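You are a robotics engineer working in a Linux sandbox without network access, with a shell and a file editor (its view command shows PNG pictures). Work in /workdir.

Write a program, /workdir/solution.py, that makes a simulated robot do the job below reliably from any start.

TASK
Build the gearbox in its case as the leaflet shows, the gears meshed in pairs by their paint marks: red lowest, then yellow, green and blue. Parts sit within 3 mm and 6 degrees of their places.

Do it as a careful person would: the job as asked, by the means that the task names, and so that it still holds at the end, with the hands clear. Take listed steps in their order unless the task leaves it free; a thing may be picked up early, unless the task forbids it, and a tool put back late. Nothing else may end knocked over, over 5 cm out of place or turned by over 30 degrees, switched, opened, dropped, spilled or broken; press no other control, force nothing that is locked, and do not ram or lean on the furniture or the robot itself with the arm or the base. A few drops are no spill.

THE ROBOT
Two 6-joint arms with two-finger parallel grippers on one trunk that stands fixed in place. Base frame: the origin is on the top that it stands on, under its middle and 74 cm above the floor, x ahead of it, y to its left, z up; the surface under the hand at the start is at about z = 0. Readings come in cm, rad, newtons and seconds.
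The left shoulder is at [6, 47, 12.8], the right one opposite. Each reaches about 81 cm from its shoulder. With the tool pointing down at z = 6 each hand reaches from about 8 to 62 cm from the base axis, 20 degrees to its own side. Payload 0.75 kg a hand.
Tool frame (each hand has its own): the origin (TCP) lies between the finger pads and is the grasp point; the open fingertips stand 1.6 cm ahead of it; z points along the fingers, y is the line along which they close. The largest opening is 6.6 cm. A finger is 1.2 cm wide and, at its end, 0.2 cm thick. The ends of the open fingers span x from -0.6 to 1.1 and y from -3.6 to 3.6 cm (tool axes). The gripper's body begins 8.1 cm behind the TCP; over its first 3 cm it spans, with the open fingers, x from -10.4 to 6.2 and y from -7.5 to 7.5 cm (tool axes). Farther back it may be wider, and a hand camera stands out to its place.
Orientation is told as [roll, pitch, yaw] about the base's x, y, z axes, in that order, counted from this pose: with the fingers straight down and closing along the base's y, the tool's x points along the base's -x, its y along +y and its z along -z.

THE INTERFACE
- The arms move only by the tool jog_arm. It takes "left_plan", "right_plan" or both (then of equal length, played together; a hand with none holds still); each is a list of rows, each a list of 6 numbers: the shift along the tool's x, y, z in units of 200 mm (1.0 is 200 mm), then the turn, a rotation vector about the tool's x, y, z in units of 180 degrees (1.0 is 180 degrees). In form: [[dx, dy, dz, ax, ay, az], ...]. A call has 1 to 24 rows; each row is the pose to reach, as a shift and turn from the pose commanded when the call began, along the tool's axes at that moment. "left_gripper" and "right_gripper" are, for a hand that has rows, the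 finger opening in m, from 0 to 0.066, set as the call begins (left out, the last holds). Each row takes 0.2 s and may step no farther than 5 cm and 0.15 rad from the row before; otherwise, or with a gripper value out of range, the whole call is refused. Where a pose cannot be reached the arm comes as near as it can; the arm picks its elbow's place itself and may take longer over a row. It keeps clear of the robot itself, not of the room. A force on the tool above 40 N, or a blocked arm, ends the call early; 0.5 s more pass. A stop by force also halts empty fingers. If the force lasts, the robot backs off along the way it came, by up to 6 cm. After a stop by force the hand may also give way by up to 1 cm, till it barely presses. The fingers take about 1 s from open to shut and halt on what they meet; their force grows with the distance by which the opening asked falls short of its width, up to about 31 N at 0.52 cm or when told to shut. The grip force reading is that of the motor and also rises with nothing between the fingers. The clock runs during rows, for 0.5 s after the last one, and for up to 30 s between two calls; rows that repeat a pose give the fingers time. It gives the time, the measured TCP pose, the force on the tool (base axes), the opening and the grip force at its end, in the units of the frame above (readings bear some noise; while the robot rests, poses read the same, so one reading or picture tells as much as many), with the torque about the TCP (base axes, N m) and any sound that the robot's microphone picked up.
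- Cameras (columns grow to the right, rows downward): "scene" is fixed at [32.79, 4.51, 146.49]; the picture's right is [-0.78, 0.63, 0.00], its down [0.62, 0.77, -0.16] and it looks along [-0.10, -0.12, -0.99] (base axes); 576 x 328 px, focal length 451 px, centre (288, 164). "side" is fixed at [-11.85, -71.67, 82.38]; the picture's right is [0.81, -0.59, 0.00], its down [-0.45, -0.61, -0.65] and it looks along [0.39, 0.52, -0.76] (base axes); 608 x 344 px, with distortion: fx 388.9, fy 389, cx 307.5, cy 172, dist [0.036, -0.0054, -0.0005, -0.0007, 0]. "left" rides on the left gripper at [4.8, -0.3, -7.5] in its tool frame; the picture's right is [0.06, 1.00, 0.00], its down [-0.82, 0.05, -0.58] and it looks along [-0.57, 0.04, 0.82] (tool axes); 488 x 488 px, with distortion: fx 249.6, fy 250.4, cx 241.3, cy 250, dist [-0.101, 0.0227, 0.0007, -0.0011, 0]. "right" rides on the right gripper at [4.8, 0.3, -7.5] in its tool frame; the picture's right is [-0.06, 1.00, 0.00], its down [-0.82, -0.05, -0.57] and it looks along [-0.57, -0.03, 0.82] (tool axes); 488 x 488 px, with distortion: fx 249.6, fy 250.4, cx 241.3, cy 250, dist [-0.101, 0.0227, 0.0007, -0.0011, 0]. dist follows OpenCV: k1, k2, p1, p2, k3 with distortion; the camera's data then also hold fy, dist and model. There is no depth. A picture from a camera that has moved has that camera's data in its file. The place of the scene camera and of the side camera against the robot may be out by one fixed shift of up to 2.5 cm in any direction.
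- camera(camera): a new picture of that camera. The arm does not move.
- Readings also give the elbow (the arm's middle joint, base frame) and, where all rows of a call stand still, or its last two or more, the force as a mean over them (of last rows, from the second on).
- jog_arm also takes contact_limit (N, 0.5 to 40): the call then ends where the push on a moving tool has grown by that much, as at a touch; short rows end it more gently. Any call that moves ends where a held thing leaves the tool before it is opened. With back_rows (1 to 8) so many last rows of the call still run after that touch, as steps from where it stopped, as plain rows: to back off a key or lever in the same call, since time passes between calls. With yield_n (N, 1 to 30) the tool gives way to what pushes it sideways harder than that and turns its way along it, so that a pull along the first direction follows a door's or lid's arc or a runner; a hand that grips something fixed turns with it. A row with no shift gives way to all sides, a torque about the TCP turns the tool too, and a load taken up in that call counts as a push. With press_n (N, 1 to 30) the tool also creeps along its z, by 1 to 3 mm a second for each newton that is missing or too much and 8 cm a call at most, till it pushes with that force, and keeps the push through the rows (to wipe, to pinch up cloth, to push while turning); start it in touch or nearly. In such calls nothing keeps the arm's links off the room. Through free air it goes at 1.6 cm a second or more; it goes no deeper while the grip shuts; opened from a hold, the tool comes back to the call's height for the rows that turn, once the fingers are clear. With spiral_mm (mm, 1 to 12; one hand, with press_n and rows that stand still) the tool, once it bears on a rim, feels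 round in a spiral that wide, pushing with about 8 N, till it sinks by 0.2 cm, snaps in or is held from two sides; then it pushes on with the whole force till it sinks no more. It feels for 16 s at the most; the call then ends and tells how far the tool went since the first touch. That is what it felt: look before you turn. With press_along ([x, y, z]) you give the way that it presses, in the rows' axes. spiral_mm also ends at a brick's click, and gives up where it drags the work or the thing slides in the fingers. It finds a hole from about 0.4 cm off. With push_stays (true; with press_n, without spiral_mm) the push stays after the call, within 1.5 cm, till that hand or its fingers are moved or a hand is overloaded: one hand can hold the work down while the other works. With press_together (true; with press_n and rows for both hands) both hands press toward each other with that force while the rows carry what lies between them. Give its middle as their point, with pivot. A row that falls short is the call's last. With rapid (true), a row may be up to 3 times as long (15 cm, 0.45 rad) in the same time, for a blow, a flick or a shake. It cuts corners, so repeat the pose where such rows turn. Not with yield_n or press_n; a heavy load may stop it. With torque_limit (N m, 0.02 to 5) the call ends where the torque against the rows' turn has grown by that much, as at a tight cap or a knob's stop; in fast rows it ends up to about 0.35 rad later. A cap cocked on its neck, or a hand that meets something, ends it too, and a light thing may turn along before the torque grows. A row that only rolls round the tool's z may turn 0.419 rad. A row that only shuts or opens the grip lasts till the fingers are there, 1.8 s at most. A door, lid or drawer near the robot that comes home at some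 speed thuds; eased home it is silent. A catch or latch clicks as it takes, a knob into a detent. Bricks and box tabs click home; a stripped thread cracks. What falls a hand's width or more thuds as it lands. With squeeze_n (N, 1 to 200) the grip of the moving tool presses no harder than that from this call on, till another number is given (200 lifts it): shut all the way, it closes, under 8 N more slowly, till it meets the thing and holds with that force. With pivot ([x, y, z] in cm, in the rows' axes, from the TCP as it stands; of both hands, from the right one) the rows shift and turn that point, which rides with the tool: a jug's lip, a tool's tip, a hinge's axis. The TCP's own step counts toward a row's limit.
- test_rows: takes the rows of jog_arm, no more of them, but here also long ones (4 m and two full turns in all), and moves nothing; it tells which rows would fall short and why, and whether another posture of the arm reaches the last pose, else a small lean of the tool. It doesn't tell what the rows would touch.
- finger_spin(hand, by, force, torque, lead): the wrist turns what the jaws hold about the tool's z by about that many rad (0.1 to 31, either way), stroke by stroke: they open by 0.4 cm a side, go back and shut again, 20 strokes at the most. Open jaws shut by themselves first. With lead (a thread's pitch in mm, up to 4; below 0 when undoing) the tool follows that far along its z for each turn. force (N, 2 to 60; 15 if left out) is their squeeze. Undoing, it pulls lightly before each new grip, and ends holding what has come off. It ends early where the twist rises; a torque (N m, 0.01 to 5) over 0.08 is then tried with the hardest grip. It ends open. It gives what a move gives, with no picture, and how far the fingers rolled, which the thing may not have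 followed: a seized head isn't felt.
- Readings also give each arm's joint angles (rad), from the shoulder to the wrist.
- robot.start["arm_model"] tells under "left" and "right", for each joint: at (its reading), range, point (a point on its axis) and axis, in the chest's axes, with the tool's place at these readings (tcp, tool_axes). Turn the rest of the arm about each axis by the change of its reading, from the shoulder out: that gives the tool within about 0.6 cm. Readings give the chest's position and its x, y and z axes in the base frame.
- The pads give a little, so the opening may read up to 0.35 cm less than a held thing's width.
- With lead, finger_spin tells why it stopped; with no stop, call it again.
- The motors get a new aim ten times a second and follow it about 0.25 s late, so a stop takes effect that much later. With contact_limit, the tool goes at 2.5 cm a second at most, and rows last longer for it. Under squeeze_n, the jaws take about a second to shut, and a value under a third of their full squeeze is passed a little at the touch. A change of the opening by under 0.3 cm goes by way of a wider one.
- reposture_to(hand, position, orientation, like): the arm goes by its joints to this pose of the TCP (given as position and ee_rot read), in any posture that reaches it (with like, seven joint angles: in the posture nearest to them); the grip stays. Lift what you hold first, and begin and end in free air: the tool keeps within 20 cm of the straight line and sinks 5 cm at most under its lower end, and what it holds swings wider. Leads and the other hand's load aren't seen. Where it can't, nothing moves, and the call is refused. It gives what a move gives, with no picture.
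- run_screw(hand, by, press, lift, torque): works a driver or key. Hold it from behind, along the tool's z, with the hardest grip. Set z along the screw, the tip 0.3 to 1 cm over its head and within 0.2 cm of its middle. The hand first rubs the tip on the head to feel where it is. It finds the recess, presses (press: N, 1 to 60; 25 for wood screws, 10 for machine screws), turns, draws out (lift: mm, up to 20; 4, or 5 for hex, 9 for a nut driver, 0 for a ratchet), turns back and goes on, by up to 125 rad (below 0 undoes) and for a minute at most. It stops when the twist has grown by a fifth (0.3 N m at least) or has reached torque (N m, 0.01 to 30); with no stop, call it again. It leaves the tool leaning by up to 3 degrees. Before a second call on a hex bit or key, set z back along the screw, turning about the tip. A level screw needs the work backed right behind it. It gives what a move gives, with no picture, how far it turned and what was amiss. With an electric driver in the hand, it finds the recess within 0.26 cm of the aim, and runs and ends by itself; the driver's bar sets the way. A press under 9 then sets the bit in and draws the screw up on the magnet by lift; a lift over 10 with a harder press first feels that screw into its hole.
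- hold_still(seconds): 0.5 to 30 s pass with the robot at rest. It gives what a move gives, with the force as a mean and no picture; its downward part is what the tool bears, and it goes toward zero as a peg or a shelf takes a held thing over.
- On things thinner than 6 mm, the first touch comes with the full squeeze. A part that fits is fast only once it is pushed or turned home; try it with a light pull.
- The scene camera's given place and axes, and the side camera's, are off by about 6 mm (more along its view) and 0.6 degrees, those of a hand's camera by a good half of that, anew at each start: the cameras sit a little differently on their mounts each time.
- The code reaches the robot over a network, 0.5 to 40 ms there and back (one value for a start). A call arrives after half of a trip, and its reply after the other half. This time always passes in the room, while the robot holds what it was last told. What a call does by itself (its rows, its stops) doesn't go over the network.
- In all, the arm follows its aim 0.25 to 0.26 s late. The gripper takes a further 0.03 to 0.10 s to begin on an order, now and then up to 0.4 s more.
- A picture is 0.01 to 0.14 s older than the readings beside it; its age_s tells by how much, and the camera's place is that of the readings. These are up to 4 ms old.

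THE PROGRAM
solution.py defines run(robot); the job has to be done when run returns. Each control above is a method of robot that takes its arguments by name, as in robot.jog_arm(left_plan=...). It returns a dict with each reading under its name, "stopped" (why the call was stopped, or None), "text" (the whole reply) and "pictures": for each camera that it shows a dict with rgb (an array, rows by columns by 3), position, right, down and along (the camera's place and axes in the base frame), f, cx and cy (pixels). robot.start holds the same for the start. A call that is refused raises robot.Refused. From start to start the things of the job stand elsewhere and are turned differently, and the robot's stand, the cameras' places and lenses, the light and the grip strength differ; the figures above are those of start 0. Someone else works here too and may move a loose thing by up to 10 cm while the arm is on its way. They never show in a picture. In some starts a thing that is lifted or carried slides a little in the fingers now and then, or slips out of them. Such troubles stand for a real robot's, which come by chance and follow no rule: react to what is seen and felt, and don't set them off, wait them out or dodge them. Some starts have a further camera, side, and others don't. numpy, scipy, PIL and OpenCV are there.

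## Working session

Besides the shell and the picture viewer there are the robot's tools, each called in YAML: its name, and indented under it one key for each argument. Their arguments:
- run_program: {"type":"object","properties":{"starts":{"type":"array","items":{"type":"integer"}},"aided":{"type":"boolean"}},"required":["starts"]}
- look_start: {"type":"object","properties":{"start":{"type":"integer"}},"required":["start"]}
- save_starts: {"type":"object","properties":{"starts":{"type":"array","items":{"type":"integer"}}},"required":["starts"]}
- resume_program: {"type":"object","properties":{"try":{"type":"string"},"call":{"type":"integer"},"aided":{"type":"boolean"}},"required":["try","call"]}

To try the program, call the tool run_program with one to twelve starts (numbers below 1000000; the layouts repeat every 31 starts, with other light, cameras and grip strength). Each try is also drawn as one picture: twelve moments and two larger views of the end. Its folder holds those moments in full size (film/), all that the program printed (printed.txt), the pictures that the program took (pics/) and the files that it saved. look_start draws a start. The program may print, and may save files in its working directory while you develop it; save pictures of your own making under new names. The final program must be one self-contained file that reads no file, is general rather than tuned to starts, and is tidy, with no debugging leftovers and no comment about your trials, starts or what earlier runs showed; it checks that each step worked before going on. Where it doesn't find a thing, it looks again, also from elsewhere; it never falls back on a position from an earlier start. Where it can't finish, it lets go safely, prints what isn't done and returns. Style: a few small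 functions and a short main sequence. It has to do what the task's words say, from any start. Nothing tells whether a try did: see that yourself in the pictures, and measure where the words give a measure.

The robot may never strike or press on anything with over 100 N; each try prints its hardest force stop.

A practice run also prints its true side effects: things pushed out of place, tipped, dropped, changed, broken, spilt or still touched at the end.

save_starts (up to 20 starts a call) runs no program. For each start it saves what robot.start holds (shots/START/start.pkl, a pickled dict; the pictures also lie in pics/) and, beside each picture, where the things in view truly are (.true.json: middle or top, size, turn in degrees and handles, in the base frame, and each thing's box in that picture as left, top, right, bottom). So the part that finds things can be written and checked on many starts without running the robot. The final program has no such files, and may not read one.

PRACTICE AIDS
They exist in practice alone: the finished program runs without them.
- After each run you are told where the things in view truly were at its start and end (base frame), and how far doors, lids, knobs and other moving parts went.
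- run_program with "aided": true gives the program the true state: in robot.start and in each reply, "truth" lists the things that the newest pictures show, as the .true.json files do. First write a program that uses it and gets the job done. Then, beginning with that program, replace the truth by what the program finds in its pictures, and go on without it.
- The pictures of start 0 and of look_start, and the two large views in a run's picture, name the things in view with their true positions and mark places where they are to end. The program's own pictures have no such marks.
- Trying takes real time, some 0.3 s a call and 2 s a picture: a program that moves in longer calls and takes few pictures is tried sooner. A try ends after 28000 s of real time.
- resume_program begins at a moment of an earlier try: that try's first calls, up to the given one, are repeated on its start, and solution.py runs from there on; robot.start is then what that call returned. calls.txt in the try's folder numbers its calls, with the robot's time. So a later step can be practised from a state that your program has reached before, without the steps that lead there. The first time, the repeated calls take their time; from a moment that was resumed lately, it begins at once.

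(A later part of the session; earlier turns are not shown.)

```bash
cd /workdir/dev; cat src/10_geometry.py src/20_arm.py src/30_view.py
```

```text
"""Builds the gearbox in its case with two arms and their hand cameras.

Lengths are in cm and angles in rad; poses are 4 x 4 matrices in the base frame.
"""
import itertools
from contextlib import suppress
from dataclasses import dataclass

import cv2
import numpy as np
from scipy.optimize import linear_sum_assignment
from scipy.spatial.transform import Rotation


class Trouble(Exception):
    """A step did not work."""


# ---------------------------------------------------------------- geometry

X, Y, Z = np.eye(3)
inv, norm = np.linalg.inv, np.linalg.norm
chance = np.random.default_rng(0)


def turn(axis, angle):
    """Turn about x, y or z (0, 1, 2); an array of angles gives an array of poses."""
    i, j = (axis + 1) % 3, (axis + 2) % 3
    pose = np.tile(np.eye(4), np.shape(angle) + (1, 1))
    pose[..., i, i] = pose[..., j, j] = np.cos(angle)
    pose[..., j, i], pose[..., i, j] = np.sin(angle), -np.sin(angle)
    return pose


def shift(by):
    pose = np.tile(np.eye(4), np.shape(by)[:-1] + (1, 1))
    pose[..., :3, 3] = by
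    return pose


def flat(x, y, yaw=0.0, z=0.0):
    return shift([x, y, z]) @ turn(2, yaw)


def twist(vector):
    """The pose of a shift and a rotation vector."""
    pose = shift(vector[..., :3])
    pose[..., :3, :3] = Rotation.from_rotvec(vector[..., 3:]).as_matrix()
    return pose


def between(a, b):
    """The shift and rotation vector that lead from pose a to pose b, in a's axes."""
    step = inv(a) @ b
    return np.concatenate([step[..., :3, 3], Rotation.from_matrix(step[..., :3, :3]).as_rotvec()], -1)


def apply(pose, points):
    moved = np.atleast_2d(points) @ np.swapaxes(pose[..., :3, :3], -1, -2) + pose[..., None, :3, 3]
    return moved[..., 0, :] if np.ndim(points) == 1 else moved


def unit(vector):
    return vector / norm(vector)


def heading(vector):
    return np.arctan2(vector[1], vector[0])


def lies(pose):
    return pose[2, 2] < 0.3


def wrap(angle, period=2 * np.pi):
    return (angle + period / 2) % period - period / 2


def spokes(count):
    angles = np.arange(count) * 2 * np.pi / count
    return np.c_[np.cos(angles), np.sin(angles), np.zeros(count)]


def square(centre, half, cell):
    steps = np.arange(-half, half, cell)
    return centre + steps[:, None, None] * X + steps[None, :, None] * Y


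def circle(centre, radius, count, facing=1):
    """An outline: rows of a point and the normal there, facing outward (1) or inward (-1)."""
    return np.c_[centre + radius * spokes(count), facing * spokes(count)]


def placed(pose, outline):
    return np.c_[apply(pose, outline[:, :3]), outline[:, 3:] @ pose[:3, :3].T]


def robust_fit(misfit, guess, scale, rounds=6):
    """Least squares in which errors well beyond the scale count for little."""
    values = np.array(guess, float)
    for _ in range(rounds):
        errors = misfit(values)
        slopes = np.array([misfit(values + step) - errors for step in 1e-3 * np.eye(len(values))]) / 1e-3
        weighted = slopes / (1 + errors ** 2 / max(scale, 2 * np.median(np.abs(errors))) ** 2)
        values -= np.linalg.lstsq(weighted @ slopes.T, weighted @ errors, rcond=None)[0]
    return values


# ---------------------------------------------------------------- arms

UPPER_ARM, FOREARM, HAND, ELBOW_CRANK = 30.585, 30.0, 19.97, 0.19596
JOINT_LOW = np.array([-3.0, -1.6, 0.55, -2.9, 0.25, -2.9])
JOINT_HIGH = np.array([3.0, 1.15, 2.95, 2.9, 2.12, 2.9])
ROW_UNITS = np.repeat([20.0, np.pi], 3)
PINCH = np.array([0.25, 0, 1.1])


def hand(yaw, lean):
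    """The tool pointing down, turned by yaw and leaning toward its own camera's side."""
    return turn(2, yaw) @ turn(1, np.pi + lean)


class Arm:
    """One arm. Joints and poses are the true ones: the readings plus calibrated offsets."""

    def __init__(self, robot, side):
        self.robot, self.side = robot, side
        model, chest = robot.start["arm_model"][side], np.array(robot.start["chest position"])
        self.shoulder = chest + model["point"][1]
        self.signs = np.where([1, 0, 0, 1, 0, 1], np.sign(model["axis"][0][2]), 1)
        tool = shift(chest + model["tcp"])
        tool[:3, :3] = np.transpose(model["tool_axes"])
        self.mount = twist(between(tool, camera_pose(robot.start["pictures"][side])))
        self.offsets, self.mount_error = np.zeros((2, 6))
        self.sag = np.array([0, -0.01, -0.012, 0, 0, 0])
        self.white = np.ones(3, np.float32)
        self.part = self.held = None
        self.read(robot.start)
        drooping = self.forward(self.motors + self.sag)
        self.aim = self.inverse(shift(drooping[:3, 3]) @ hand(heading(-drooping[:3, 0]), 0.0))

    def forward(self, q):
        q = np.moveaxis(q, -1, 0)
        return (shift(self.shoulder) @ turn(2, q[0]) @ turn(1, q[1] + ELBOW_CRANK) @ shift(UPPER_ARM * Z)
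                @ turn(1, q[2] - ELBOW_CRANK) @ shift(FOREARM * Z)
                @ turn(2, q[3]) @ turn(1, q[4]) @ turn(2, q[5]) @ shift(HAND * Z))

    def inverse(self, pose):
        x, y, z = np.moveaxis(pose[..., :3, 3] - HAND * pose[..., :3, 2] - self.shoulder, -1, 0)
        cosine = (x * x + y * y + z * z - UPPER_ARM ** 2 - FOREARM ** 2) / (2 * UPPER_ARM * FOREARM)
        bend, waist = np.arccos(np.clip(cosine, -1, 1)), np.arctan2(y, x)
        upper = np.arctan2(np.hypot(x, y), z) - np.arctan2(FOREARM * np.sin(bend), UPPER_ARM + FOREARM * np.cos(bend))
        wrist = turn(1, -upper - bend) @ turn(2, -waist) @ pose
        return np.stack([waist, upper - ELBOW_CRANK, bend + ELBOW_CRANK, np.arctan2(wrist[..., 1, 2], wrist[..., 0, 2]),
                         np.arccos(np.clip(wrist[..., 2, 2], -1, 1)), np.arctan2(wrist[..., 2, 1], -wrist[..., 2, 0])], -1)

    def slack(self, pose):
        """How far the tightest joint is from its end at these poses; negative out of reach."""
        q = self.inverse(pose)
        return np.minimum(q - JOINT_LOW, JOINT_HIGH - q).min(-1)

    def rates(self, q, point):
        """How a point that rides with the tool moves with each joint."""
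        moved = self.forward(np.vstack([q, q + 1e-5 * np.eye(6)])) @ np.r_[point, 1]
        return (moved[1:] - moved[0])[:, :3].T / 1e-5

    def read(self, reply):
        """Takes in a reply; the tool's position is told more finely than the joints and refines them."""
        q = np.delete(reply[self.side + "_joint angles"], 2) * self.signs
        rest = reply[self.side + "_position"] - self.forward(q)[:3, 3]
        self.motors = q + np.linalg.pinv(self.rates(q, np.zeros(3))) @ rest
        self.width = reply[self.side + "_width"]

    @property
    def joints(self):
        return self.motors + self.offsets

    @property
    def pose(self):
        return self.forward(self.joints)

    @property
    def load(self):
        """The pose of the part in the fingers."""
        return self.pose @ self.held

    def send(self, aims, **options):
        """Plays joint aims as rows."""
        for first in range(0, len(aims), 24):
            batch = np.array(aims[first:first + 24])
            rows = between(self.forward(self.aim), self.forward(batch)) / ROW_UNITS
            try:
                reply = self.robot.jog_arm(**{self.side + "_plan": rows.tolist()}, **options)
            except self.robot.Refused as refusal:
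                raise Trouble(f"a move was refused ({refusal})") from refusal
            self.read(reply)
            stopped = reply["stopped"] or ("out of reach" if "out of reach" in reply["text"] else None)
            self.aim = self.motors if stopped else batch[-1]
            if stopped:
                self.part = None if "left the tool" in stopped else self.part
                raise Trouble(f"the {self.side} arm was stopped ({stopped})")

    def follow(self, path):
        self.send(path - self.offsets + self.sag)

    def relax(self):
        """Aims at where the arm is, so that it no longer presses on anything."""
        self.follow(self.joints[None])

    def line(self, goal, step=1.5):
        way = between(self.pose, goal)
        count = int(max(norm(way[:3]) / step, norm(way[3:]) / 0.06)) + 1
        self.follow(self.inverse(self.pose @ twist(np.linspace(0, way, count + 1)[1:])))

    def stir(self, aim, width=0.5, swing=0.0):
        """Moves the aim while circling and twisting ever less, which frees the joints of their friction."""
        share = np.arange(1, 9) / 8
        circling = width * np.minimum(2 - 2 * share, 1) * np.exp(8j * np.pi / 3 * share)
        poses = self.forward(self.aim + np.minimum(2 * share, 1)[:, None] * (aim - self.aim))
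        centres = shift(apply(poses, PINCH))
        moves = shift(np.c_[circling.real, circling.imag, 0 * share]) @ turn(2, swing * np.sin(2 * np.pi * share))
        self.send(self.inverse(centres @ moves @ inv(centres) @ poses))

    def nudge(self, step, width, swing=0.0):
        self.stir(self.inverse(shift(step) @ self.forward(self.aim + self.offsets)) - self.offsets, width, swing)

    def settle(self, goal, within, point=PINCH):
        """Stirs the tool to the goal till a point of it is in place or is borne, and so learns the arm's sag."""
        if self.slack(goal) < -0.08:
            raise Trouble(f"the {self.side} hand does not reach")
        self.line(shift(0.3 * Z) @ goal)
        sag, borne = self.sag, 0
        for _ in range(5):
            self.stir(self.inverse(goal) - self.offsets + sag)
            sag = sag + 0.7 * (np.clip(self.aim - self.motors, -0.04, 0.04) - sag)
            error = apply(self.pose, point) - apply(goal, point)
            borne += error[2] > 0.3
            if borne == 3:
                return self.relax()
            if norm(error / within) < 1:
                break
        self.sag = sag

    def grip(self, width):
        self.send([self.aim], **{self.side + "_gripper": float(np.clip(width / 100, 0, 0.066))})

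    def look(self):
        return View(self.robot.camera(camera=self.side)["pictures"][self.side], self)


# ---------------------------------------------------------------- pictures

FINGER_HULL = np.array([[0.95, -0.08, 1.8], [-0.45, -0.08, 1.8], [0.95, 0.5, 1.8], [3.1, 0.2, -3.2],
                        [3.1, 3.2, -3.2], [-3.1, 0.2, -3.2], [-3.1, 0.2, -7.0], [-3.1, 3.2, -7.0]])


def camera_pose(picture):
    pose = shift(picture["position"])
    pose[:3, :3] = Rotation.from_matrix(np.c_[picture["right"], picture["down"], picture["along"]]).as_matrix()
    return pose


class View:
    """A picture and its camera. What the fingers hide, or the frame cuts off, reads as NaN."""

    def __init__(self, picture, arm=None):
        self.arm, self.pose = arm, camera_pose(picture)
        self.focal = np.float32([picture["f"], picture.get("fy", picture["f"])])
        self.centre = np.float32([picture["cx"], picture["cy"]])
        self.lens = np.float32(picture.get("dist", np.zeros(5)))
        self.rgb = picture["rgb"].astype(np.float32)
        if arm:
            self.motors = arm.inverse(self.pose @ inv(arm.mount))
            self.locate()
            for side in (1, -1):
                corners = self.project(apply(self.tool, (FINGER_HULL + arm.width / 2 * Y) * [1, side, 1]))
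                cv2.fillConvexPoly(self.rgb, cv2.convexHull(corners.astype(np.int32)), (np.nan,) * 3)

    def locate(self):
        """Works out where the camera stood from the arm's present calibration."""
        self.tool = self.arm.forward(self.motors + self.arm.offsets)
        self.pose = self.tool @ self.arm.mount @ twist(self.arm.mount_error)

    def project(self, points):
        x, y, depth = np.moveaxis((points - self.pose[:3, 3]) @ self.pose[:3, :3], -1, 0).astype(np.float32, "C")
        depth = np.maximum(depth, 0.5 * np.sqrt(x * x + y * y) + 1e-6)
        x, y = x / depth, y / depth
        k1, k2, p1, p2, k3 = self.lens
        r = x * x + y * y
        gain = 1 + r * (k1 + r * (k2 + r * k3)) + 2 * (p1 * y + p2 * x)
        return np.stack([x * gain + p2 * r, y * gain + p1 * r], -1) * self.focal + self.centre

    def colours(self, pixels):
        return cv2.remap(self.rgb, pixels.astype(np.float32), None, cv2.INTER_LINEAR, borderValue=(np.nan,) * 3)

    def shows(self, points):
        """The share of these points that is in sight."""
        return np.isfinite(self.colours(self.project(points[None]))).mean()

    def from_above(self, centre, half, cell):
        """The level plane through centre as a square picture, and the place of each of its cells."""
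        places = square(centre, half, cell)
        return self.colours(self.project(places)), places

    def edges(self, outline, reach, tint):
        """For each point of an outline, where the tint rises most steeply along its normal.

        Returns the pixels, the normals in the picture and the steepness (0 where nothing is seen).
        """
        points, normals = outline[:, :3], outline[:, 3:]
        at = self.project(points)
        across = (self.project(points + 0.01 * np.cross(normals, Z)) - at)[:, ::-1] * [1, -1]
        across /= norm(across, axis=1, keepdims=True) + 1e-12
        across *= np.sign(np.sum(across * (self.project(points + 0.01 * normals) - at), 1, keepdims=True))
        steps = np.arange(-reach - 1.25, reach + 1.3, 0.25)
        profile = self.colours(at[:, None] + steps[:, None] * across[:, None]) @ tint
        rise = profile[:, 8:] - profile[:, :-8]
        rise[np.isnan(rise).any(1)] = 0
        best = rise[:, 1:-1].argmax(1) + 1
        before, peak, after = (rise[np.arange(len(at)), best + k] for k in (-1, 0, 1))
        offset = steps[best + 4] + np.clip((before - after) / np.minimum(before + after - 2 * peak, -1e-6), -1, 1) / 8
        return at + offset[:, None] * across, across, np.where(peak >= np.maximum(before, after), peak, 0)


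class Match:
    """The edges of a picture that lie near a thing's outline."""

    def __init__(self, view, pose, outline, reach, tint, least):
        pixels, across, steepness = view.edges(placed(pose, outline), reach, tint)
        found = steepness > least
        self.view, self.points, self.pixels, self.across = view, outline[found, :3], pixels[found], across[found]

    def misfit(self, pose):
        return np.sum((self.view.project(apply(pose, self.points)) - self.pixels) * self.across, 1)


def blur(image, sigma):
    return cv2.GaussianBlur(image, (2 * int(2 * sigma) + 1,) * 2, sigma)


def around(image, radius, count):
    """The image as read at points on a circle round each cell."""
    return np.array([np.roll(image, tuple(np.rint(-radius * spoke[:2]).astype(int)), (0, 1)) for spoke in spokes(count)])


def peaks(score, least, apart, most):
    """The cells of the highest local maxima, best first."""
    score = np.nan_to_num(score, nan=-1e9).astype(np.float32)
    rows, columns = np.nonzero((score > least) & (score == cv2.dilate(score, np.ones((2 * apart + 1,) * 2))))
    order = np.argsort(-score[rows, columns])[:most]
    return rows[order], columns[order]


def polygon(corners, z, spacing):
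    """The outline of a level polygon whose corners run anticlockwise."""
    corners = np.c_[corners, np.full(len(corners), z)]
    rows = []
    for a, b in zip(corners, np.roll(corners, -1, 0)):
        count = int(norm(b - a) / spacing) + 1
        rows += [np.r_[a + (b - a) * (k + 0.5) / count, np.cross(b - a, Z) / norm(b - a)] for k in range(count)]
    return np.array(rows)


def search_outline(view, outline, centre, half, cell, yaws):
    """The level pose at which the picture's edges best run along an outline, and how well (up to 1)."""
    image, places = view.from_above(np.r_[centre[:2], outline[0, 2]], half, cell)
    along_x, along_y = np.gradient(blur(np.log(image + 15), 0.8), axis=(0, 1))
    field = np.nan_to_num(((along_x + 1j * along_y) ** 2).mean(2))
    field /= np.abs(field) + 0.025 ** 2
    size = int(norm(outline[:, :2], axis=1).max() / cell) + 1
    best = (-1, None)
    for yaw in yaws:
        turned = placed(turn(2, yaw), outline)
        kernel = np.zeros((2 * size + 1,) * 2, complex)
        np.add.at(kernel, tuple(np.rint(turned[:, :2].T / cell).astype(int) + size), (turned[:, 3:5] @ [1, 1j]) ** 2)
        score = sum(cv2.filter2D(part(field).copy(), -1, part(kernel) / len(outline), borderType=cv2.BORDER_CONSTANT)
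                    for part in (np.real, np.imag))
        if score.max() > best[0]:
            best = score.max(), flat(*places.reshape(-1, 3)[score.argmax(), :2], yaw)
    return best
```

```bash
cd /workdir/dev; cat src/40_case.py src/45_faces.py src/50_parts.py
```

```text
# ---------------------------------------------------------------- the case, and calibration on it

GREY = np.full(3, 1 / 3, np.float32)
RIM_TOP, BOSS_TOP, POCKET_FLOOR = 5.8, 4.67, 4.1
INPUT_AXIS, OUTPUT_AXIS, DRUM_AXIS = (0.0, 2.2), (0.0, -2.2), (5.6, 0.8)
RIM = np.array([[-7.149, -6.592], [-7.8, -3.25], [-8.002, 0.273], [-7.75, 3.7], [-6.770, 7.050], [-4.7, 9.4],
                [-1.052, 10.281], [2.55, 9.8], [5.212, 7.870], [8.6, 5.95], [10.244, 3.452], [10.5, 0.2],
                [9.489, -3.294], [7.0, -5.8], [4.579, -8.179], [1.65, -9.8], [-1.819, -10.245], [-5.3, -9.15]])
BOLT_HOLES = RIM[::2]
CLAMPS = list(itertools.product((-4.5, 4.5), (-11.3, -9.8, 9.8, 11.3), [1.6], [1.3]))
CASE_SOLIDS = [(0.8, 0, 2.5, 9), (*INPUT_AXIS, 4.3, 2.5), (*OUTPUT_AXIS, 4.3, 2.7), (*DRUM_AXIS, 4.3, 1.6), *CLAMPS]
RIM_OUTLINE = np.vstack([circle([x, y, RIM_TOP], radius, 16, facing) for x, y in BOLT_HOLES
                         for radius, facing in ((0.297, 1), (0.728, -1))])
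BOSS_OUTLINE = np.vstack([circle([*axis, BOSS_TOP], radius, 32, facing) for axis, radii in (
    (INPUT_AXIS, (1.776, 2.464)), (OUTPUT_AXIS, (2.024, 2.712)), (DRUM_AXIS, (0.602, 1.602)))
    for radius, facing in zip(radii, (1, -1))])
CASE_OUTLINE = np.vstack([RIM_OUTLINE, BOSS_OUTLINE])
CALIBRATION_SPREAD = np.array([0.02, 0.01, 0.015, 0.08, 0.03, 0.08, 0.3, 0.3, 0.3, 0.008, 0.008, 0.008])


def dark_holes(view, centre, half):
    """The places of small dark holes at the height of the case's rim."""
    image, places = view.from_above(np.r_[centre[:2], RIM_TOP], half, 0.08)
    grey = blur(image @ GREY, 1.2)
    collar = around(grey, 0.5 / 0.08, 8).min(0)
    return places[peaks((collar - grey) / (collar + 10), 0.1, 10, 50)]


def match_bolt_holes(holes, near=None):
    """Lays the pattern of bolt holes over seen holes; returns the case's pose and the matched pairs."""
    seen, model = holes[:, 0] + 1j * holes[:, 1], BOLT_HOLES @ [1, 1j]
    a, b, i, j = np.ix_(*map(range, (len(seen), len(seen), 9, 9)))
    spin = (seen[a] - seen[b]) / (model[i] - model[j] + 1e-9)
    origin = seen[a] - spin * model[i]
    likely = (np.abs(np.abs(spin) - 1) < 0.09) & (i < j)
    if near is not None:
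        likely &= (np.abs(origin - near[:2, 3] @ [1, 1j]) < 5) & (np.abs(spin - near[:2, 0] @ [1, 1j]) < 0.35)
    if not likely.any():
        return None, [], []
    spin, origin = spin[likely], origin[likely]
    gaps = np.abs((origin[:, None] + spin[:, None] * model)[..., None] - seen)
    best = np.clip(1 - gaps.min(2) ** 2 / 0.5, 0, 1).sum(1).argmax()
    pairs = np.flatnonzero(gaps[best].min(1) < 0.7)
    pose = flat(origin[best].real, origin[best].imag, np.angle(spin[best]))
    return pose, np.c_[BOLT_HOLES[pairs], np.full(len(pairs), RIM_TOP)], holes[gaps[best].argmin(1)[pairs]]


@dataclass
class Sighting:
    """Points of a thing and the pixels at which a picture shows them."""
    view: View
    points: np.ndarray
    pixels: np.ndarray

    def misfit(self, pose):
        return (self.view.project(apply(pose, self.points)) - self.pixels).ravel()


def adjust(arms, things, scale):
    """Fits the arms' joint offsets and camera mounts to (pose, matches) of level things; returns their poses."""
    views = {match.view for _, matches in things for match in matches}
    count = 12 * len(arms)

    def adopt(values):
        for arm, own in zip(arms, values[:count].reshape(-1, 2, 6)):
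            arm.offsets, arm.mount_error = own
        for view in views:
            view.locate()
        return [pose @ flat(*move) for (pose, _), move in zip(things, values[count:].reshape(-1, 3))]

    def misfit(values):
        errors = [match.misfit(pose) for pose, (_, matches) in zip(adopt(values), things) for match in matches]
        return np.concatenate(errors + [0.4 * values[:count] / np.tile(CALIBRATION_SPREAD, len(arms)), 0.01 * values[count:]])

    guess = np.concatenate([np.r_[arm.offsets, arm.mount_error] for arm in arms] + [np.zeros(3 * len(things))])
    return adopt(robust_fit(misfit, guess, scale))


def white_of(views, case):
    """The colour that the case's grey floor has in these views."""
    floor = apply(case, 5.5 * spokes(60) + 2.5 * Z)[None]
    return np.nanmedian([view.colours(view.project(floor)) for view in views], (0, 1, 2))


# ---------------------------------------------------------------- recognising things

HUES = {"red": 0.1, "yellow": 0.68, "green": 2.35, "blue": -2.6}


def known_mean(values):
    return np.nansum(values, 1, keepdims=True) / (np.isfinite(values).sum(1, keepdims=True, dtype=np.float32) + 1e-6)


def centred(values, strips):
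    """Rows of values less the mean of their strip; 0 for what is not known."""
    strip = values.reshape(len(values) * strips, -1)
    return np.nan_to_num(strip - known_mean(strip)).reshape(values.shape)


@dataclass(eq=False)
class Face:
    """How a thing looks: points on it, how strongly each shows a tint (-1 to 1), and which way each faces."""
    tint: str
    points: np.ndarray
    values: np.ndarray
    weight: float = 1.0
    faint: float = 0.03
    normals: np.ndarray = None
    strips: int = 1

    def strength(self, view, places):
        """The tint as seen at these places: a hue, lightness, or sameness with the face's own colour."""
        rgb = view.colours(view.project(places)) / view.arm.white
        if self.tint == "light":
            return np.log(rgb @ GREY + 0.15) / 2
        if self.tint == "plain":
            rgb = np.log(rgb + 0.15)
            rgb -= known_mean(rgb[:, self.values > 0.9])
            return 0.2 / (1 + 40 * np.sum((2 * rgb - rgb.mean(-1, keepdims=True)) ** 2, -1))
        phases = np.float32(np.arange(3) * 2 * np.pi / 3 - HUES[self.tint])
        return np.maximum(rgb @ np.cos(phases) - 1.5 * np.abs(rgb @ np.sin(phases)), 0)

    def likeness(self, view, poses):
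        """For each pose, the correlation between this face and the picture; less where most of it is hidden."""
        seen = self.strength(view, apply(poses, self.points))
        if self.normals is not None:
            eyes = apply(inv(poses), view.pose[:3, 3]) - self.points.mean(0)
            seen[eyes @ self.normals.T < 0.3 * norm(eyes, axis=1, keepdims=True)] = np.nan
        values, grain = self.values + 0 * seen, self.faint ** 2 * np.isfinite(seen).sum(1) + 1e-9
        seen, values = centred(seen, self.strips), centred(values, self.strips)
        pattern = np.maximum(np.sum(values ** 2, 1), 0.4 * len(self.values) * self.values.var())
        return np.sum(seen * values, 1) / np.sqrt(pattern * (np.sum(seen ** 2, 1) + grain))

    def candidates(self, view, centre, half):
        """The places round centre where the picture resembles this level face."""
        cell, lift = 0.16, self.points[0, 2] * Z
        places = square(centre, half, cell)
        seen, values = np.nan_to_num(self.strength(view, places + lift)), self.values - self.values.mean()
        bins = (np.arange(-32, 34) - 0.5) * cell
        even, signed = (np.histogram2d(*self.points[:, :2].T, bins, weights=w)[0] / len(values) for w in (None, values))
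        spread = np.sqrt(cv2.filter2D(seen ** 2, -1, even) - cv2.filter2D(seen, -1, even) ** 2 + self.faint ** 2)
        return places[peaks(cv2.filter2D(seen, -1, signed) / values.std() / spread, 0.4, 8, 8)]


def scatter(inner, outer, z, count=200):
    """Points strewn evenly between two radii, with their radii and bearings."""
    radii, angles = np.linspace(max(inner, 0), outer, count), np.arange(count) * np.pi * (3 - 5 ** 0.5)
    return np.c_[radii * np.cos(angles), radii * np.sin(angles), np.broadcast_to(z, count)], radii, angles


def ring(tint, inner, outer, z, margin=0.3, centre=(0, 0), sign=1):
    points, radii, _ = scatter(inner - margin, outer + margin, z)
    depth = np.minimum(radii - inner, outer - radii)
    return Face(tint, points + [*centre, 0], sign * np.clip(4 * depth / margin, -1, 1))


def rim(tint, radius, z, margin=0.28, sign=1, weight=1.0, centre=(0, 0)):
    """A round edge, with the tint outside it (1) or inside it (-1)."""
    points, radii, _ = scatter(radius - margin, radius + margin, z)
    return Face(tint, points + [*centre, 0], sign * np.clip(15 * (radii - radius), -1, 1), weight)


def joined(faces):
    return Face(faces[0].tint, np.vstack([face.points for face in faces]), np.hstack([face.values for face in faces]))


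def foot_edge(radius):
    """The lower end of a rod as it shows from above."""
    face = rim("plain", radius, 0.3, 0.35, -1)
    face.normals = 9 * face.points * [1, 1, 0]
    return face


def slab(tint, length, width, pose, margin, weight=1.0):
    points = scatter(0, np.hypot(length, width) / 2 + margin, 0, 800)[0]
    depth = np.min([length / 2, width / 2] - np.abs(points[:, :2]), 1)
    near = np.abs(depth) < margin
    return Face(tint, apply(pose, points[near]), np.clip(4 * depth[near] / margin, -1, 1), weight)


def teeth(radius, count, z):
    points, _, angles = scatter(radius - 0.4, radius - 0.15, z)
    return Face("light", points, np.cos(count * angles), 0.5)


def shade(own, beside, sign):
    """Bright steel (1) or dark steel (-1), judged against what lies beside it."""
    return Face("light", np.vstack([own, beside]), sign * np.repeat([1, -1], [len(own), len(beside)]), 0.3, 0.3)


def ridge():
    """The ridge of a washer's rest, where the washer doesn't hide it."""
    points, radii, _ = scatter(0.3, 2.2, 0, 900)
    points = points[(np.abs(points[:, 0]) < 0.85) & (np.abs(radii - 1.2) > 0.45)]
    return Face("light", points, np.clip(10 * (0.57 - np.abs(points[:, 0])), -1, 1), 0.5)


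def drum_skin(ends):
    """The drum in strips that cross its two dark wavy grooves and run on that far over its dark ends."""
    z, angles = np.meshgrid(np.linspace(1.6 - ends, 8.9 + ends, 48), np.arange(16) * np.pi / 8)
    grooves = [middle + 0.42 * np.clip(2 * wave(2 * angles), -1, 1) for middle, wave in ((3.95, np.sin), (6.55, np.cos))]
    beyond = (z - np.clip(z, 1.6, 8.9)).reshape(-1, 1)
    values = np.where(beyond[:, 0], -1, np.clip(6 * (np.abs(z - grooves).min(0) - 0.27), -1, 1).ravel())
    outward = np.repeat(spokes(16), 48, 0)
    points = outward * np.where(beyond, 1.55 - np.abs(beyond), 1.9) + (z.reshape(-1, 1) - beyond) * Z
    return Face("light", points, values, 0.4, normals=np.where(beyond, np.sign(beyond) * Z, outward), strips=16)


def best_pose(views, faces, pose, shifts, turns=(), centre=None, tries=100):
    """Narrows down on the pose at which a thing's faces fit best; returns the likeness and that pose.

    Shifts and turns (rotation vectors about the centre) are the farthest it may have moved, either way.
    """
    centre = pose[:3, 3] if centre is None else centre

    def poses(shares):
        moved = shift(centre + shares[:, len(turns):] @ shifts)
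        for share, vector in zip(shares.T, turns):
            moved = moved @ twist(np.outer(share, np.r_[0, 0, 0, vector]))
        return moved @ shift(-centre) @ pose

    shares = chance.uniform(-1, 1, (3 * tries, len(shifts) + len(turns)))
    for noise in (0.15, 0.08, 0.04, 0.02, 0.01, 0.005, 0):
        tried = poses(shares)
        scores = sum(face.weight * face.likeness(view, tried) for face in faces for view in views)
        best = shares[np.argsort(0.02 * np.sum(shares ** 2, 1) - scores)[:8]]
        a, b, c = best[chance.integers(8, size=(3, tries))]
        shares = np.vstack([best, a + chance.random((tries, 1)) * (b - c) + chance.normal(0, noise, a.shape)])
    return scores.max() / len(views) / sum(face.weight for face in faces), tried[scores.argmax()]

# ---------------------------------------------------------------- the parts

@dataclass
class Holder:
    """What a part is laid out on: how far it lifts the part, the room it takes, and its faces in the part's frame."""
    lift: float
    solids: list
    faces: list


@dataclass(eq=False)
class Part:
    """A part. Its frame has the origin in the middle of its foot, and z up."""
    name: str
    axis: tuple         # where it belongs in the case
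    radius: float       # where the fingers take it
    height: float
    pinch: float        # how far above its foot they take it
    entry: float        # the height of its foot where it meets its pocket or shaft
    seat: float         # the height of its foot when it is home
    faces: list         # what locates it
    traits: list = ()   # what tells it from its like
    period: float = 0   # the turn after which it looks the same; 0 if it is round
    holder: Holder = None
    solids: list = None  # the upright cylinders it is made of: x, y, top and radius
    grips: list = None   # where it may be taken: x, y and the hand's yaw
    flank: list = ()     # how it looks when it lies on its side
    sure: float = 0.4    # the likeness at which it counts as seen

    def __post_init__(self):
        self.solids = np.array(self.solids or [(0, 0, self.height, self.radius)])
        self.grips = np.array(self.grips or [(0, 0, yaw) for yaw in YAWS])
        self.badge, self.tries = [*self.traits, *self.faces][0], 30 + 10 * int(self.period) ** 2

    def points(self):
        return np.vstack([[x, y, z] + radius * np.vstack([spokes(8), spokes(4) / 3]) for x, y, top, radius in self.solids
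                          for z in np.arange(0, top, 2.5)])


YAWS = np.radians(np.arange(-180, 180, 10))
BLOCK = Holder(0.4, [(0, 0, 2.6, 4.3)], [slab("yellow", 7, 6, shift(2.6 * Z), 0.9)])
BLOCK_BLOB = ring("yellow", -9, 3.7, 2.6, margin=1.2)
REST = Holder(1.4, [(0, 0, -1.0, 3.0), (0, -1.5, 1.0, 0.7), (0, 1.5, 1.0, 0.7)],
              [slab("blue", 4.6, 4.6, shift(-1.1 * Z), 0.6, 0.5), ridge()])
BOLT_RIMS = joined([rim("light", 0.3, RIM_TOP, centre=hole) for hole in BOLT_HOLES])
LEAFLET_SLOPE = np.pi / 3
LEAFLET = slab("light", 30, 42, shift(0.5 * Z) @ turn(1, -LEAFLET_SLOPE) @ shift(15 * X), 2.5)
PLATE_BORES = np.array([DRUM_AXIS, INPUT_AXIS, OUTPUT_AXIS]) - DRUM_AXIS
PLATE_MIDDLE = np.array([-4.1, -0.5])


def bearing(name, axis, radius, seal):
    return Part(name + " ball bearing", axis, radius, 1.1, 1.1, BOSS_TOP, POCKET_FLOOR, [ring("red", *seal, 1.1)])


def shaft(name, axis, radius, length, steel):
    body = shade(scatter(0, 0.3, np.linspace(7, length - 1, 30), 30)[0], scatter(2, 2.5, 2.6, 30)[0], steel)
    return Part(name + " shaft", axis, radius, length, length - 2.5, 5.2, 1.8,
                [rim("plain", radius - 0.13, length, sign=-1)], [body], np.pi, BLOCK, sure=0.58)


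def gear(colour, level, on, count, paint, steel):
    radius = (count + 1.5) / 10
    body = shade(scatter(1.4, radius - 0.3, 1.4, 30)[0], scatter(radius + 0.7, radius + 1, 0, 30)[0], steel)
    return Part(f"{colour} marked {on.name.split()[0]} gear", on.axis, radius, 1.4, 0.8, on.seat + on.height, 5.2 + 1.7 * level,
                [rim(colour, paint, 1.7)], [ring(colour, paint, 1.25, 1.66), teeth(radius, count, 1.5), body],
                2 * np.pi / count)


def washer(name, on, inner, outer):
    return Part(name + " shaft washer", on.axis, outer, 0.2, 0.8, on.seat + on.height, 12.0,
                [ring("yellow", inner, outer, 0.15)], [], np.pi, REST)


BEARINGS = [bearing("small", INPUT_AXIS, 1.75, (1.08, 1.43)), bearing("large", OUTPUT_AXIS, 2.0, (1.175, 1.67))]
SHAFTS = [shaft("input", INPUT_AXIS, 0.75, 13.2, 1), shaft("output", OUTPUT_AXIS, 0.85, 12.0, -1)]
GEAR_PAIRS = [[gear(colour, level, SHAFTS[0], 16 + 3 * level, 0.895, 1), gear(colour, level, SHAFTS[1], 28 - 3 * level, 0.96, -1)]
              for level, colour in enumerate(HUES)]
WASHERS = [washer("small", SHAFTS[0], 0.755, 1.375), washer("large", SHAFTS[1], 0.855, 1.47)]
DRUM_DISC, DRUM_SKIN, DRUM_TIP = rim("light", 1.6, 8.9, 0.2), drum_skin(0.8), rim("plain", 0.4, 10.2, 0.15, -1, 0.3)
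DRUM = Part("selector drum", DRUM_AXIS, 1.9, 10.2, 7.3, BOSS_TOP, 3.1, [DRUM_DISC, DRUM_SKIN, DRUM_TIP],
            [ring("light", 0.6, 1.55, 8.9, 0.35, sign=-1)], np.pi, solids=[(0, 0, 8.9, 1.9), (0, 0, 10.2, 0.6)],
            flank=[DRUM_SKIN, drum_skin(-0.1)], sure=0.45)
END_FOR_END = shift(10.5 * Z) @ turn(0, np.pi)
BUSH_SIZES = list(zip(PLATE_BORES, (0.92, 1.07, 1.17)))
BUSHES = [ring("yellow", outer - 0.36, outer, 0.85, centre=hole) for hole, outer in BUSH_SIZES]
BUSH_RIMS = [rim("yellow", outer, 0.85, sign=-1, centre=hole) for hole, outer in BUSH_SIZES]
PLATE = Part("bearing plate", DRUM_AXIS, 1.53, 0.9, 0.65, 15.0, 12.2, [joined(BUSHES), joined(BUSH_RIMS)], BUSHES,
             sure=0.45, period=2 * np.pi, solids=[(x, y, 0.9, 1.7) for x, y in PLATE_BORES],
             grips=[(*hole, heading(hole - PLATE_MIDDLE) + flip + off)
                    for hole in PLATE_BORES for flip in (0, np.pi) for off in (-0.15, 0, 0.15)])
EMPTY_BLOCKS = [Part("empty block", None, 0, 2.6, 0, 0, 0, [ring("light", -1, 0.55, 2.6, 0.7, sign=-1)], [], np.pi, BLOCK, sure=0.8)
                for _ in range(3)]
STEPS = [BEARINGS, SHAFTS, *GEAR_PAIRS, WASHERS, [DRUM], [PLATE]]
PARTS = [part for number, step in enumerate(STEPS) for part in (step[::-1] if number % 2 else step)]


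def groups(places, apart):
    """For each place, the number of the first place that lies near it."""
    places = np.reshape(places, (-1, 3))
    return np.array([np.argmax(norm((places - place)[:, :2], axis=1) < apart) for place in places], int)


def appraise(view, part, place, reach):
    """How well the part, as it is laid out, fits near this place; and its pose."""
    faces = [*part.faces, *part.traits, *(part.holder.faces if part.holder else [])]
    return best_pose([view], faces, shift(place), [reach * X, reach * Y], [part.period / 2 * Z], tries=part.tries)


def witnesses(views, points):
    """The four nearest views that show these points."""
    showing = [view for view in views if view.shows(points) > 0.9]
    return sorted(showing, key=lambda view: norm((view.pose[:3, 3] - points[0]) * [1.5, 1.5, 1]))[:4]


def finds_laid_out(views, part):
    """The likeness and pose of the part at each place where the views may show it as it is laid out."""
    face, reach = (BLOCK_BLOB, 1.2) if part.holder is BLOCK else (part.badge, 0.4)
    lift = part.holder.lift if part.holder else 0
    places = np.vstack([face.candidates(view, np.r_[view.tool[:2, 3], lift], 24) for view in views])
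    group = groups(places, 2)
    for place in (np.median(places[group == k], 0) for k in set(group)):
        fits = [appraise(view, part, place, reach) for view in witnesses(views, place + part.height * Z + 1.5 * spokes(12))]
        if fits:
            yield np.mean(sorted(score for score, _ in fits)[-3:]), max(fits, key=lambda fit: fit[0])[1]


def finds_tumbled(views, part, centre):
    """The likeness and pose of the part wherever round centre it may rest on something, level or aslant."""
    faces, badge = [*part.faces, *part.traits], part.badge.points[0, 2] * Z
    shapes = [part.badge] + [ring(part.badge.tint, -1, 0.9, badge[2], 0.9)] * (part not in (DRUM, PLATE))
    for view, lift, shape in itertools.product(views, (1, 4, 7, 10), shapes):
        for place in shape.candidates(view, np.r_[centre[:2], lift], 17):
            showing = witnesses(views, place + badge + 1.5 * spokes(12))[:3]
            if len(showing) < 2:
                continue
            shifts = [1.7 * unit(place + badge - view.pose[:3, 3]), 0.3 * X, 0.3 * Y]
            likeness, pose = best_pose(showing, [part.badge], shift(place), shifts, [0.9 * X, 0.9 * Y], place + badge, 150)
            mark = apply(pose, badge)
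            for guess, tilt in ((shift(mark - badge), 0), (pose, 0.15)) if likeness > part.sure else ():
                turns = [part.period / 2 * guess[:3, 2], tilt * X, tilt * Y]
                likeness, found = best_pose(showing, faces, guess, [0.05 * X, 0.05 * Y, 0.2 * Z], turns, mark, 60 + part.tries)
                yield likeness - 0.1 * tilt, found


def finds_lying(views, part, place):
    """The likeness and pose of the part, if it lay on its side at this place."""
    centre = np.r_[place[:2], part.radius]
    showing = witnesses(views, centre + 3 * spokes(12))
    for yaw in np.arange(4) * np.pi / 4 if showing else ():
        pose = shift(centre) @ turn(2, yaw) @ turn(1, np.pi / 2) @ shift(-part.height / 2 * Z)
        yield best_pose(showing, part.flank, pose, [3.5 * X, 3.5 * Y], [0.5 * Z, 1.6 * pose[:3, 2]], centre, tries=500)


def find_parts(views, parts, earlier):
    """Gives each part the pose at the place that suits it best, above all its earlier one; no place twice."""
    finds = [(row, *find) for row, part in enumerate(parts) for find in finds_laid_out(views, part) if find[0] > part.sure - 0.1]
    finds.sort(key=lambda find: find[1])
    merits, found = np.zeros((len(parts), len(finds))), {}
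    for (row, likeness, pose), spot in zip(finds, groups([pose[:3, 3] for *_, pose in finds], 3)):
        unmoved = parts[row] in earlier and norm((earlier[parts[row]] - pose)[:3, 3]) < 2
        merits[row, spot], found[row, spot] = likeness - parts[row].sure + 0.1 + 0.3 * unmoved, pose
    return {parts[pair[0]]: found[pair] for pair in zip(*linear_sum_assignment(-merits)) if pair in found}


def find_part(views, part, place, home, others):
    """The likeness and pose of the part near a place, however it lies there; the other parts' places are known."""
    finds = list(finds_laid_out(views, part) if part in SHAFTS else finds_tumbled(views, part, place))
    finds += finds_lying(views, part, place) if part.flank else []
    taken = np.vstack([apply(pose, other.solids[:, :3]) for other, pose in others.items()])
    finds = [find for find in finds if norm(taken - apply(find[1], part.height * Z), axis=1).min() > 1 + part.height / 6]
    showing = witnesses(views, apply(home, part.faces[0].points))
    if len(showing) > 1:
        finds.append(best_pose(showing, part.faces[:1], home, [0.2 * X, 0.2 * Y]))
    return max(finds, key=lambda find: find[0], default=(0, None))


def strays(views, obstacles):
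    """The places on the table where something shows that is none of the known obstacles."""
    layers = []
    for view in views:
        image, places = view.from_above(np.array([55, 0, 2]), 62, 0.25)
        light = np.log(image @ GREY + 15)
        light[norm(places - view.pose[:3, 3], axis=2) > 55] = np.nan
        layers.append(blur((light - blur(light, 2)) ** 2, 4)[::3, ::3])
    contrast, places = np.sort(layers, 0)[1], places[::3, ::3]
    free = gaps(shift(places - 2 * Z), np.zeros((1, 3)), obstacles)[..., 1:].min(-1) > 1
    return places[peaks(contrast * (free & (places[..., 0] > 2)), 0, 5, 4)]


def find_leaflet(views, case):
    frame = case @ shift(20 * X)
    showing = sorted(views, key=lambda view: -view.shows(apply(frame, LEAFLET.points)))[:16]
    return best_pose(showing, [LEAFLET], frame, [9 * case[:3, 0], 20 * case[:3, 1]], [0.35 * Z], tries=250)[1]
```

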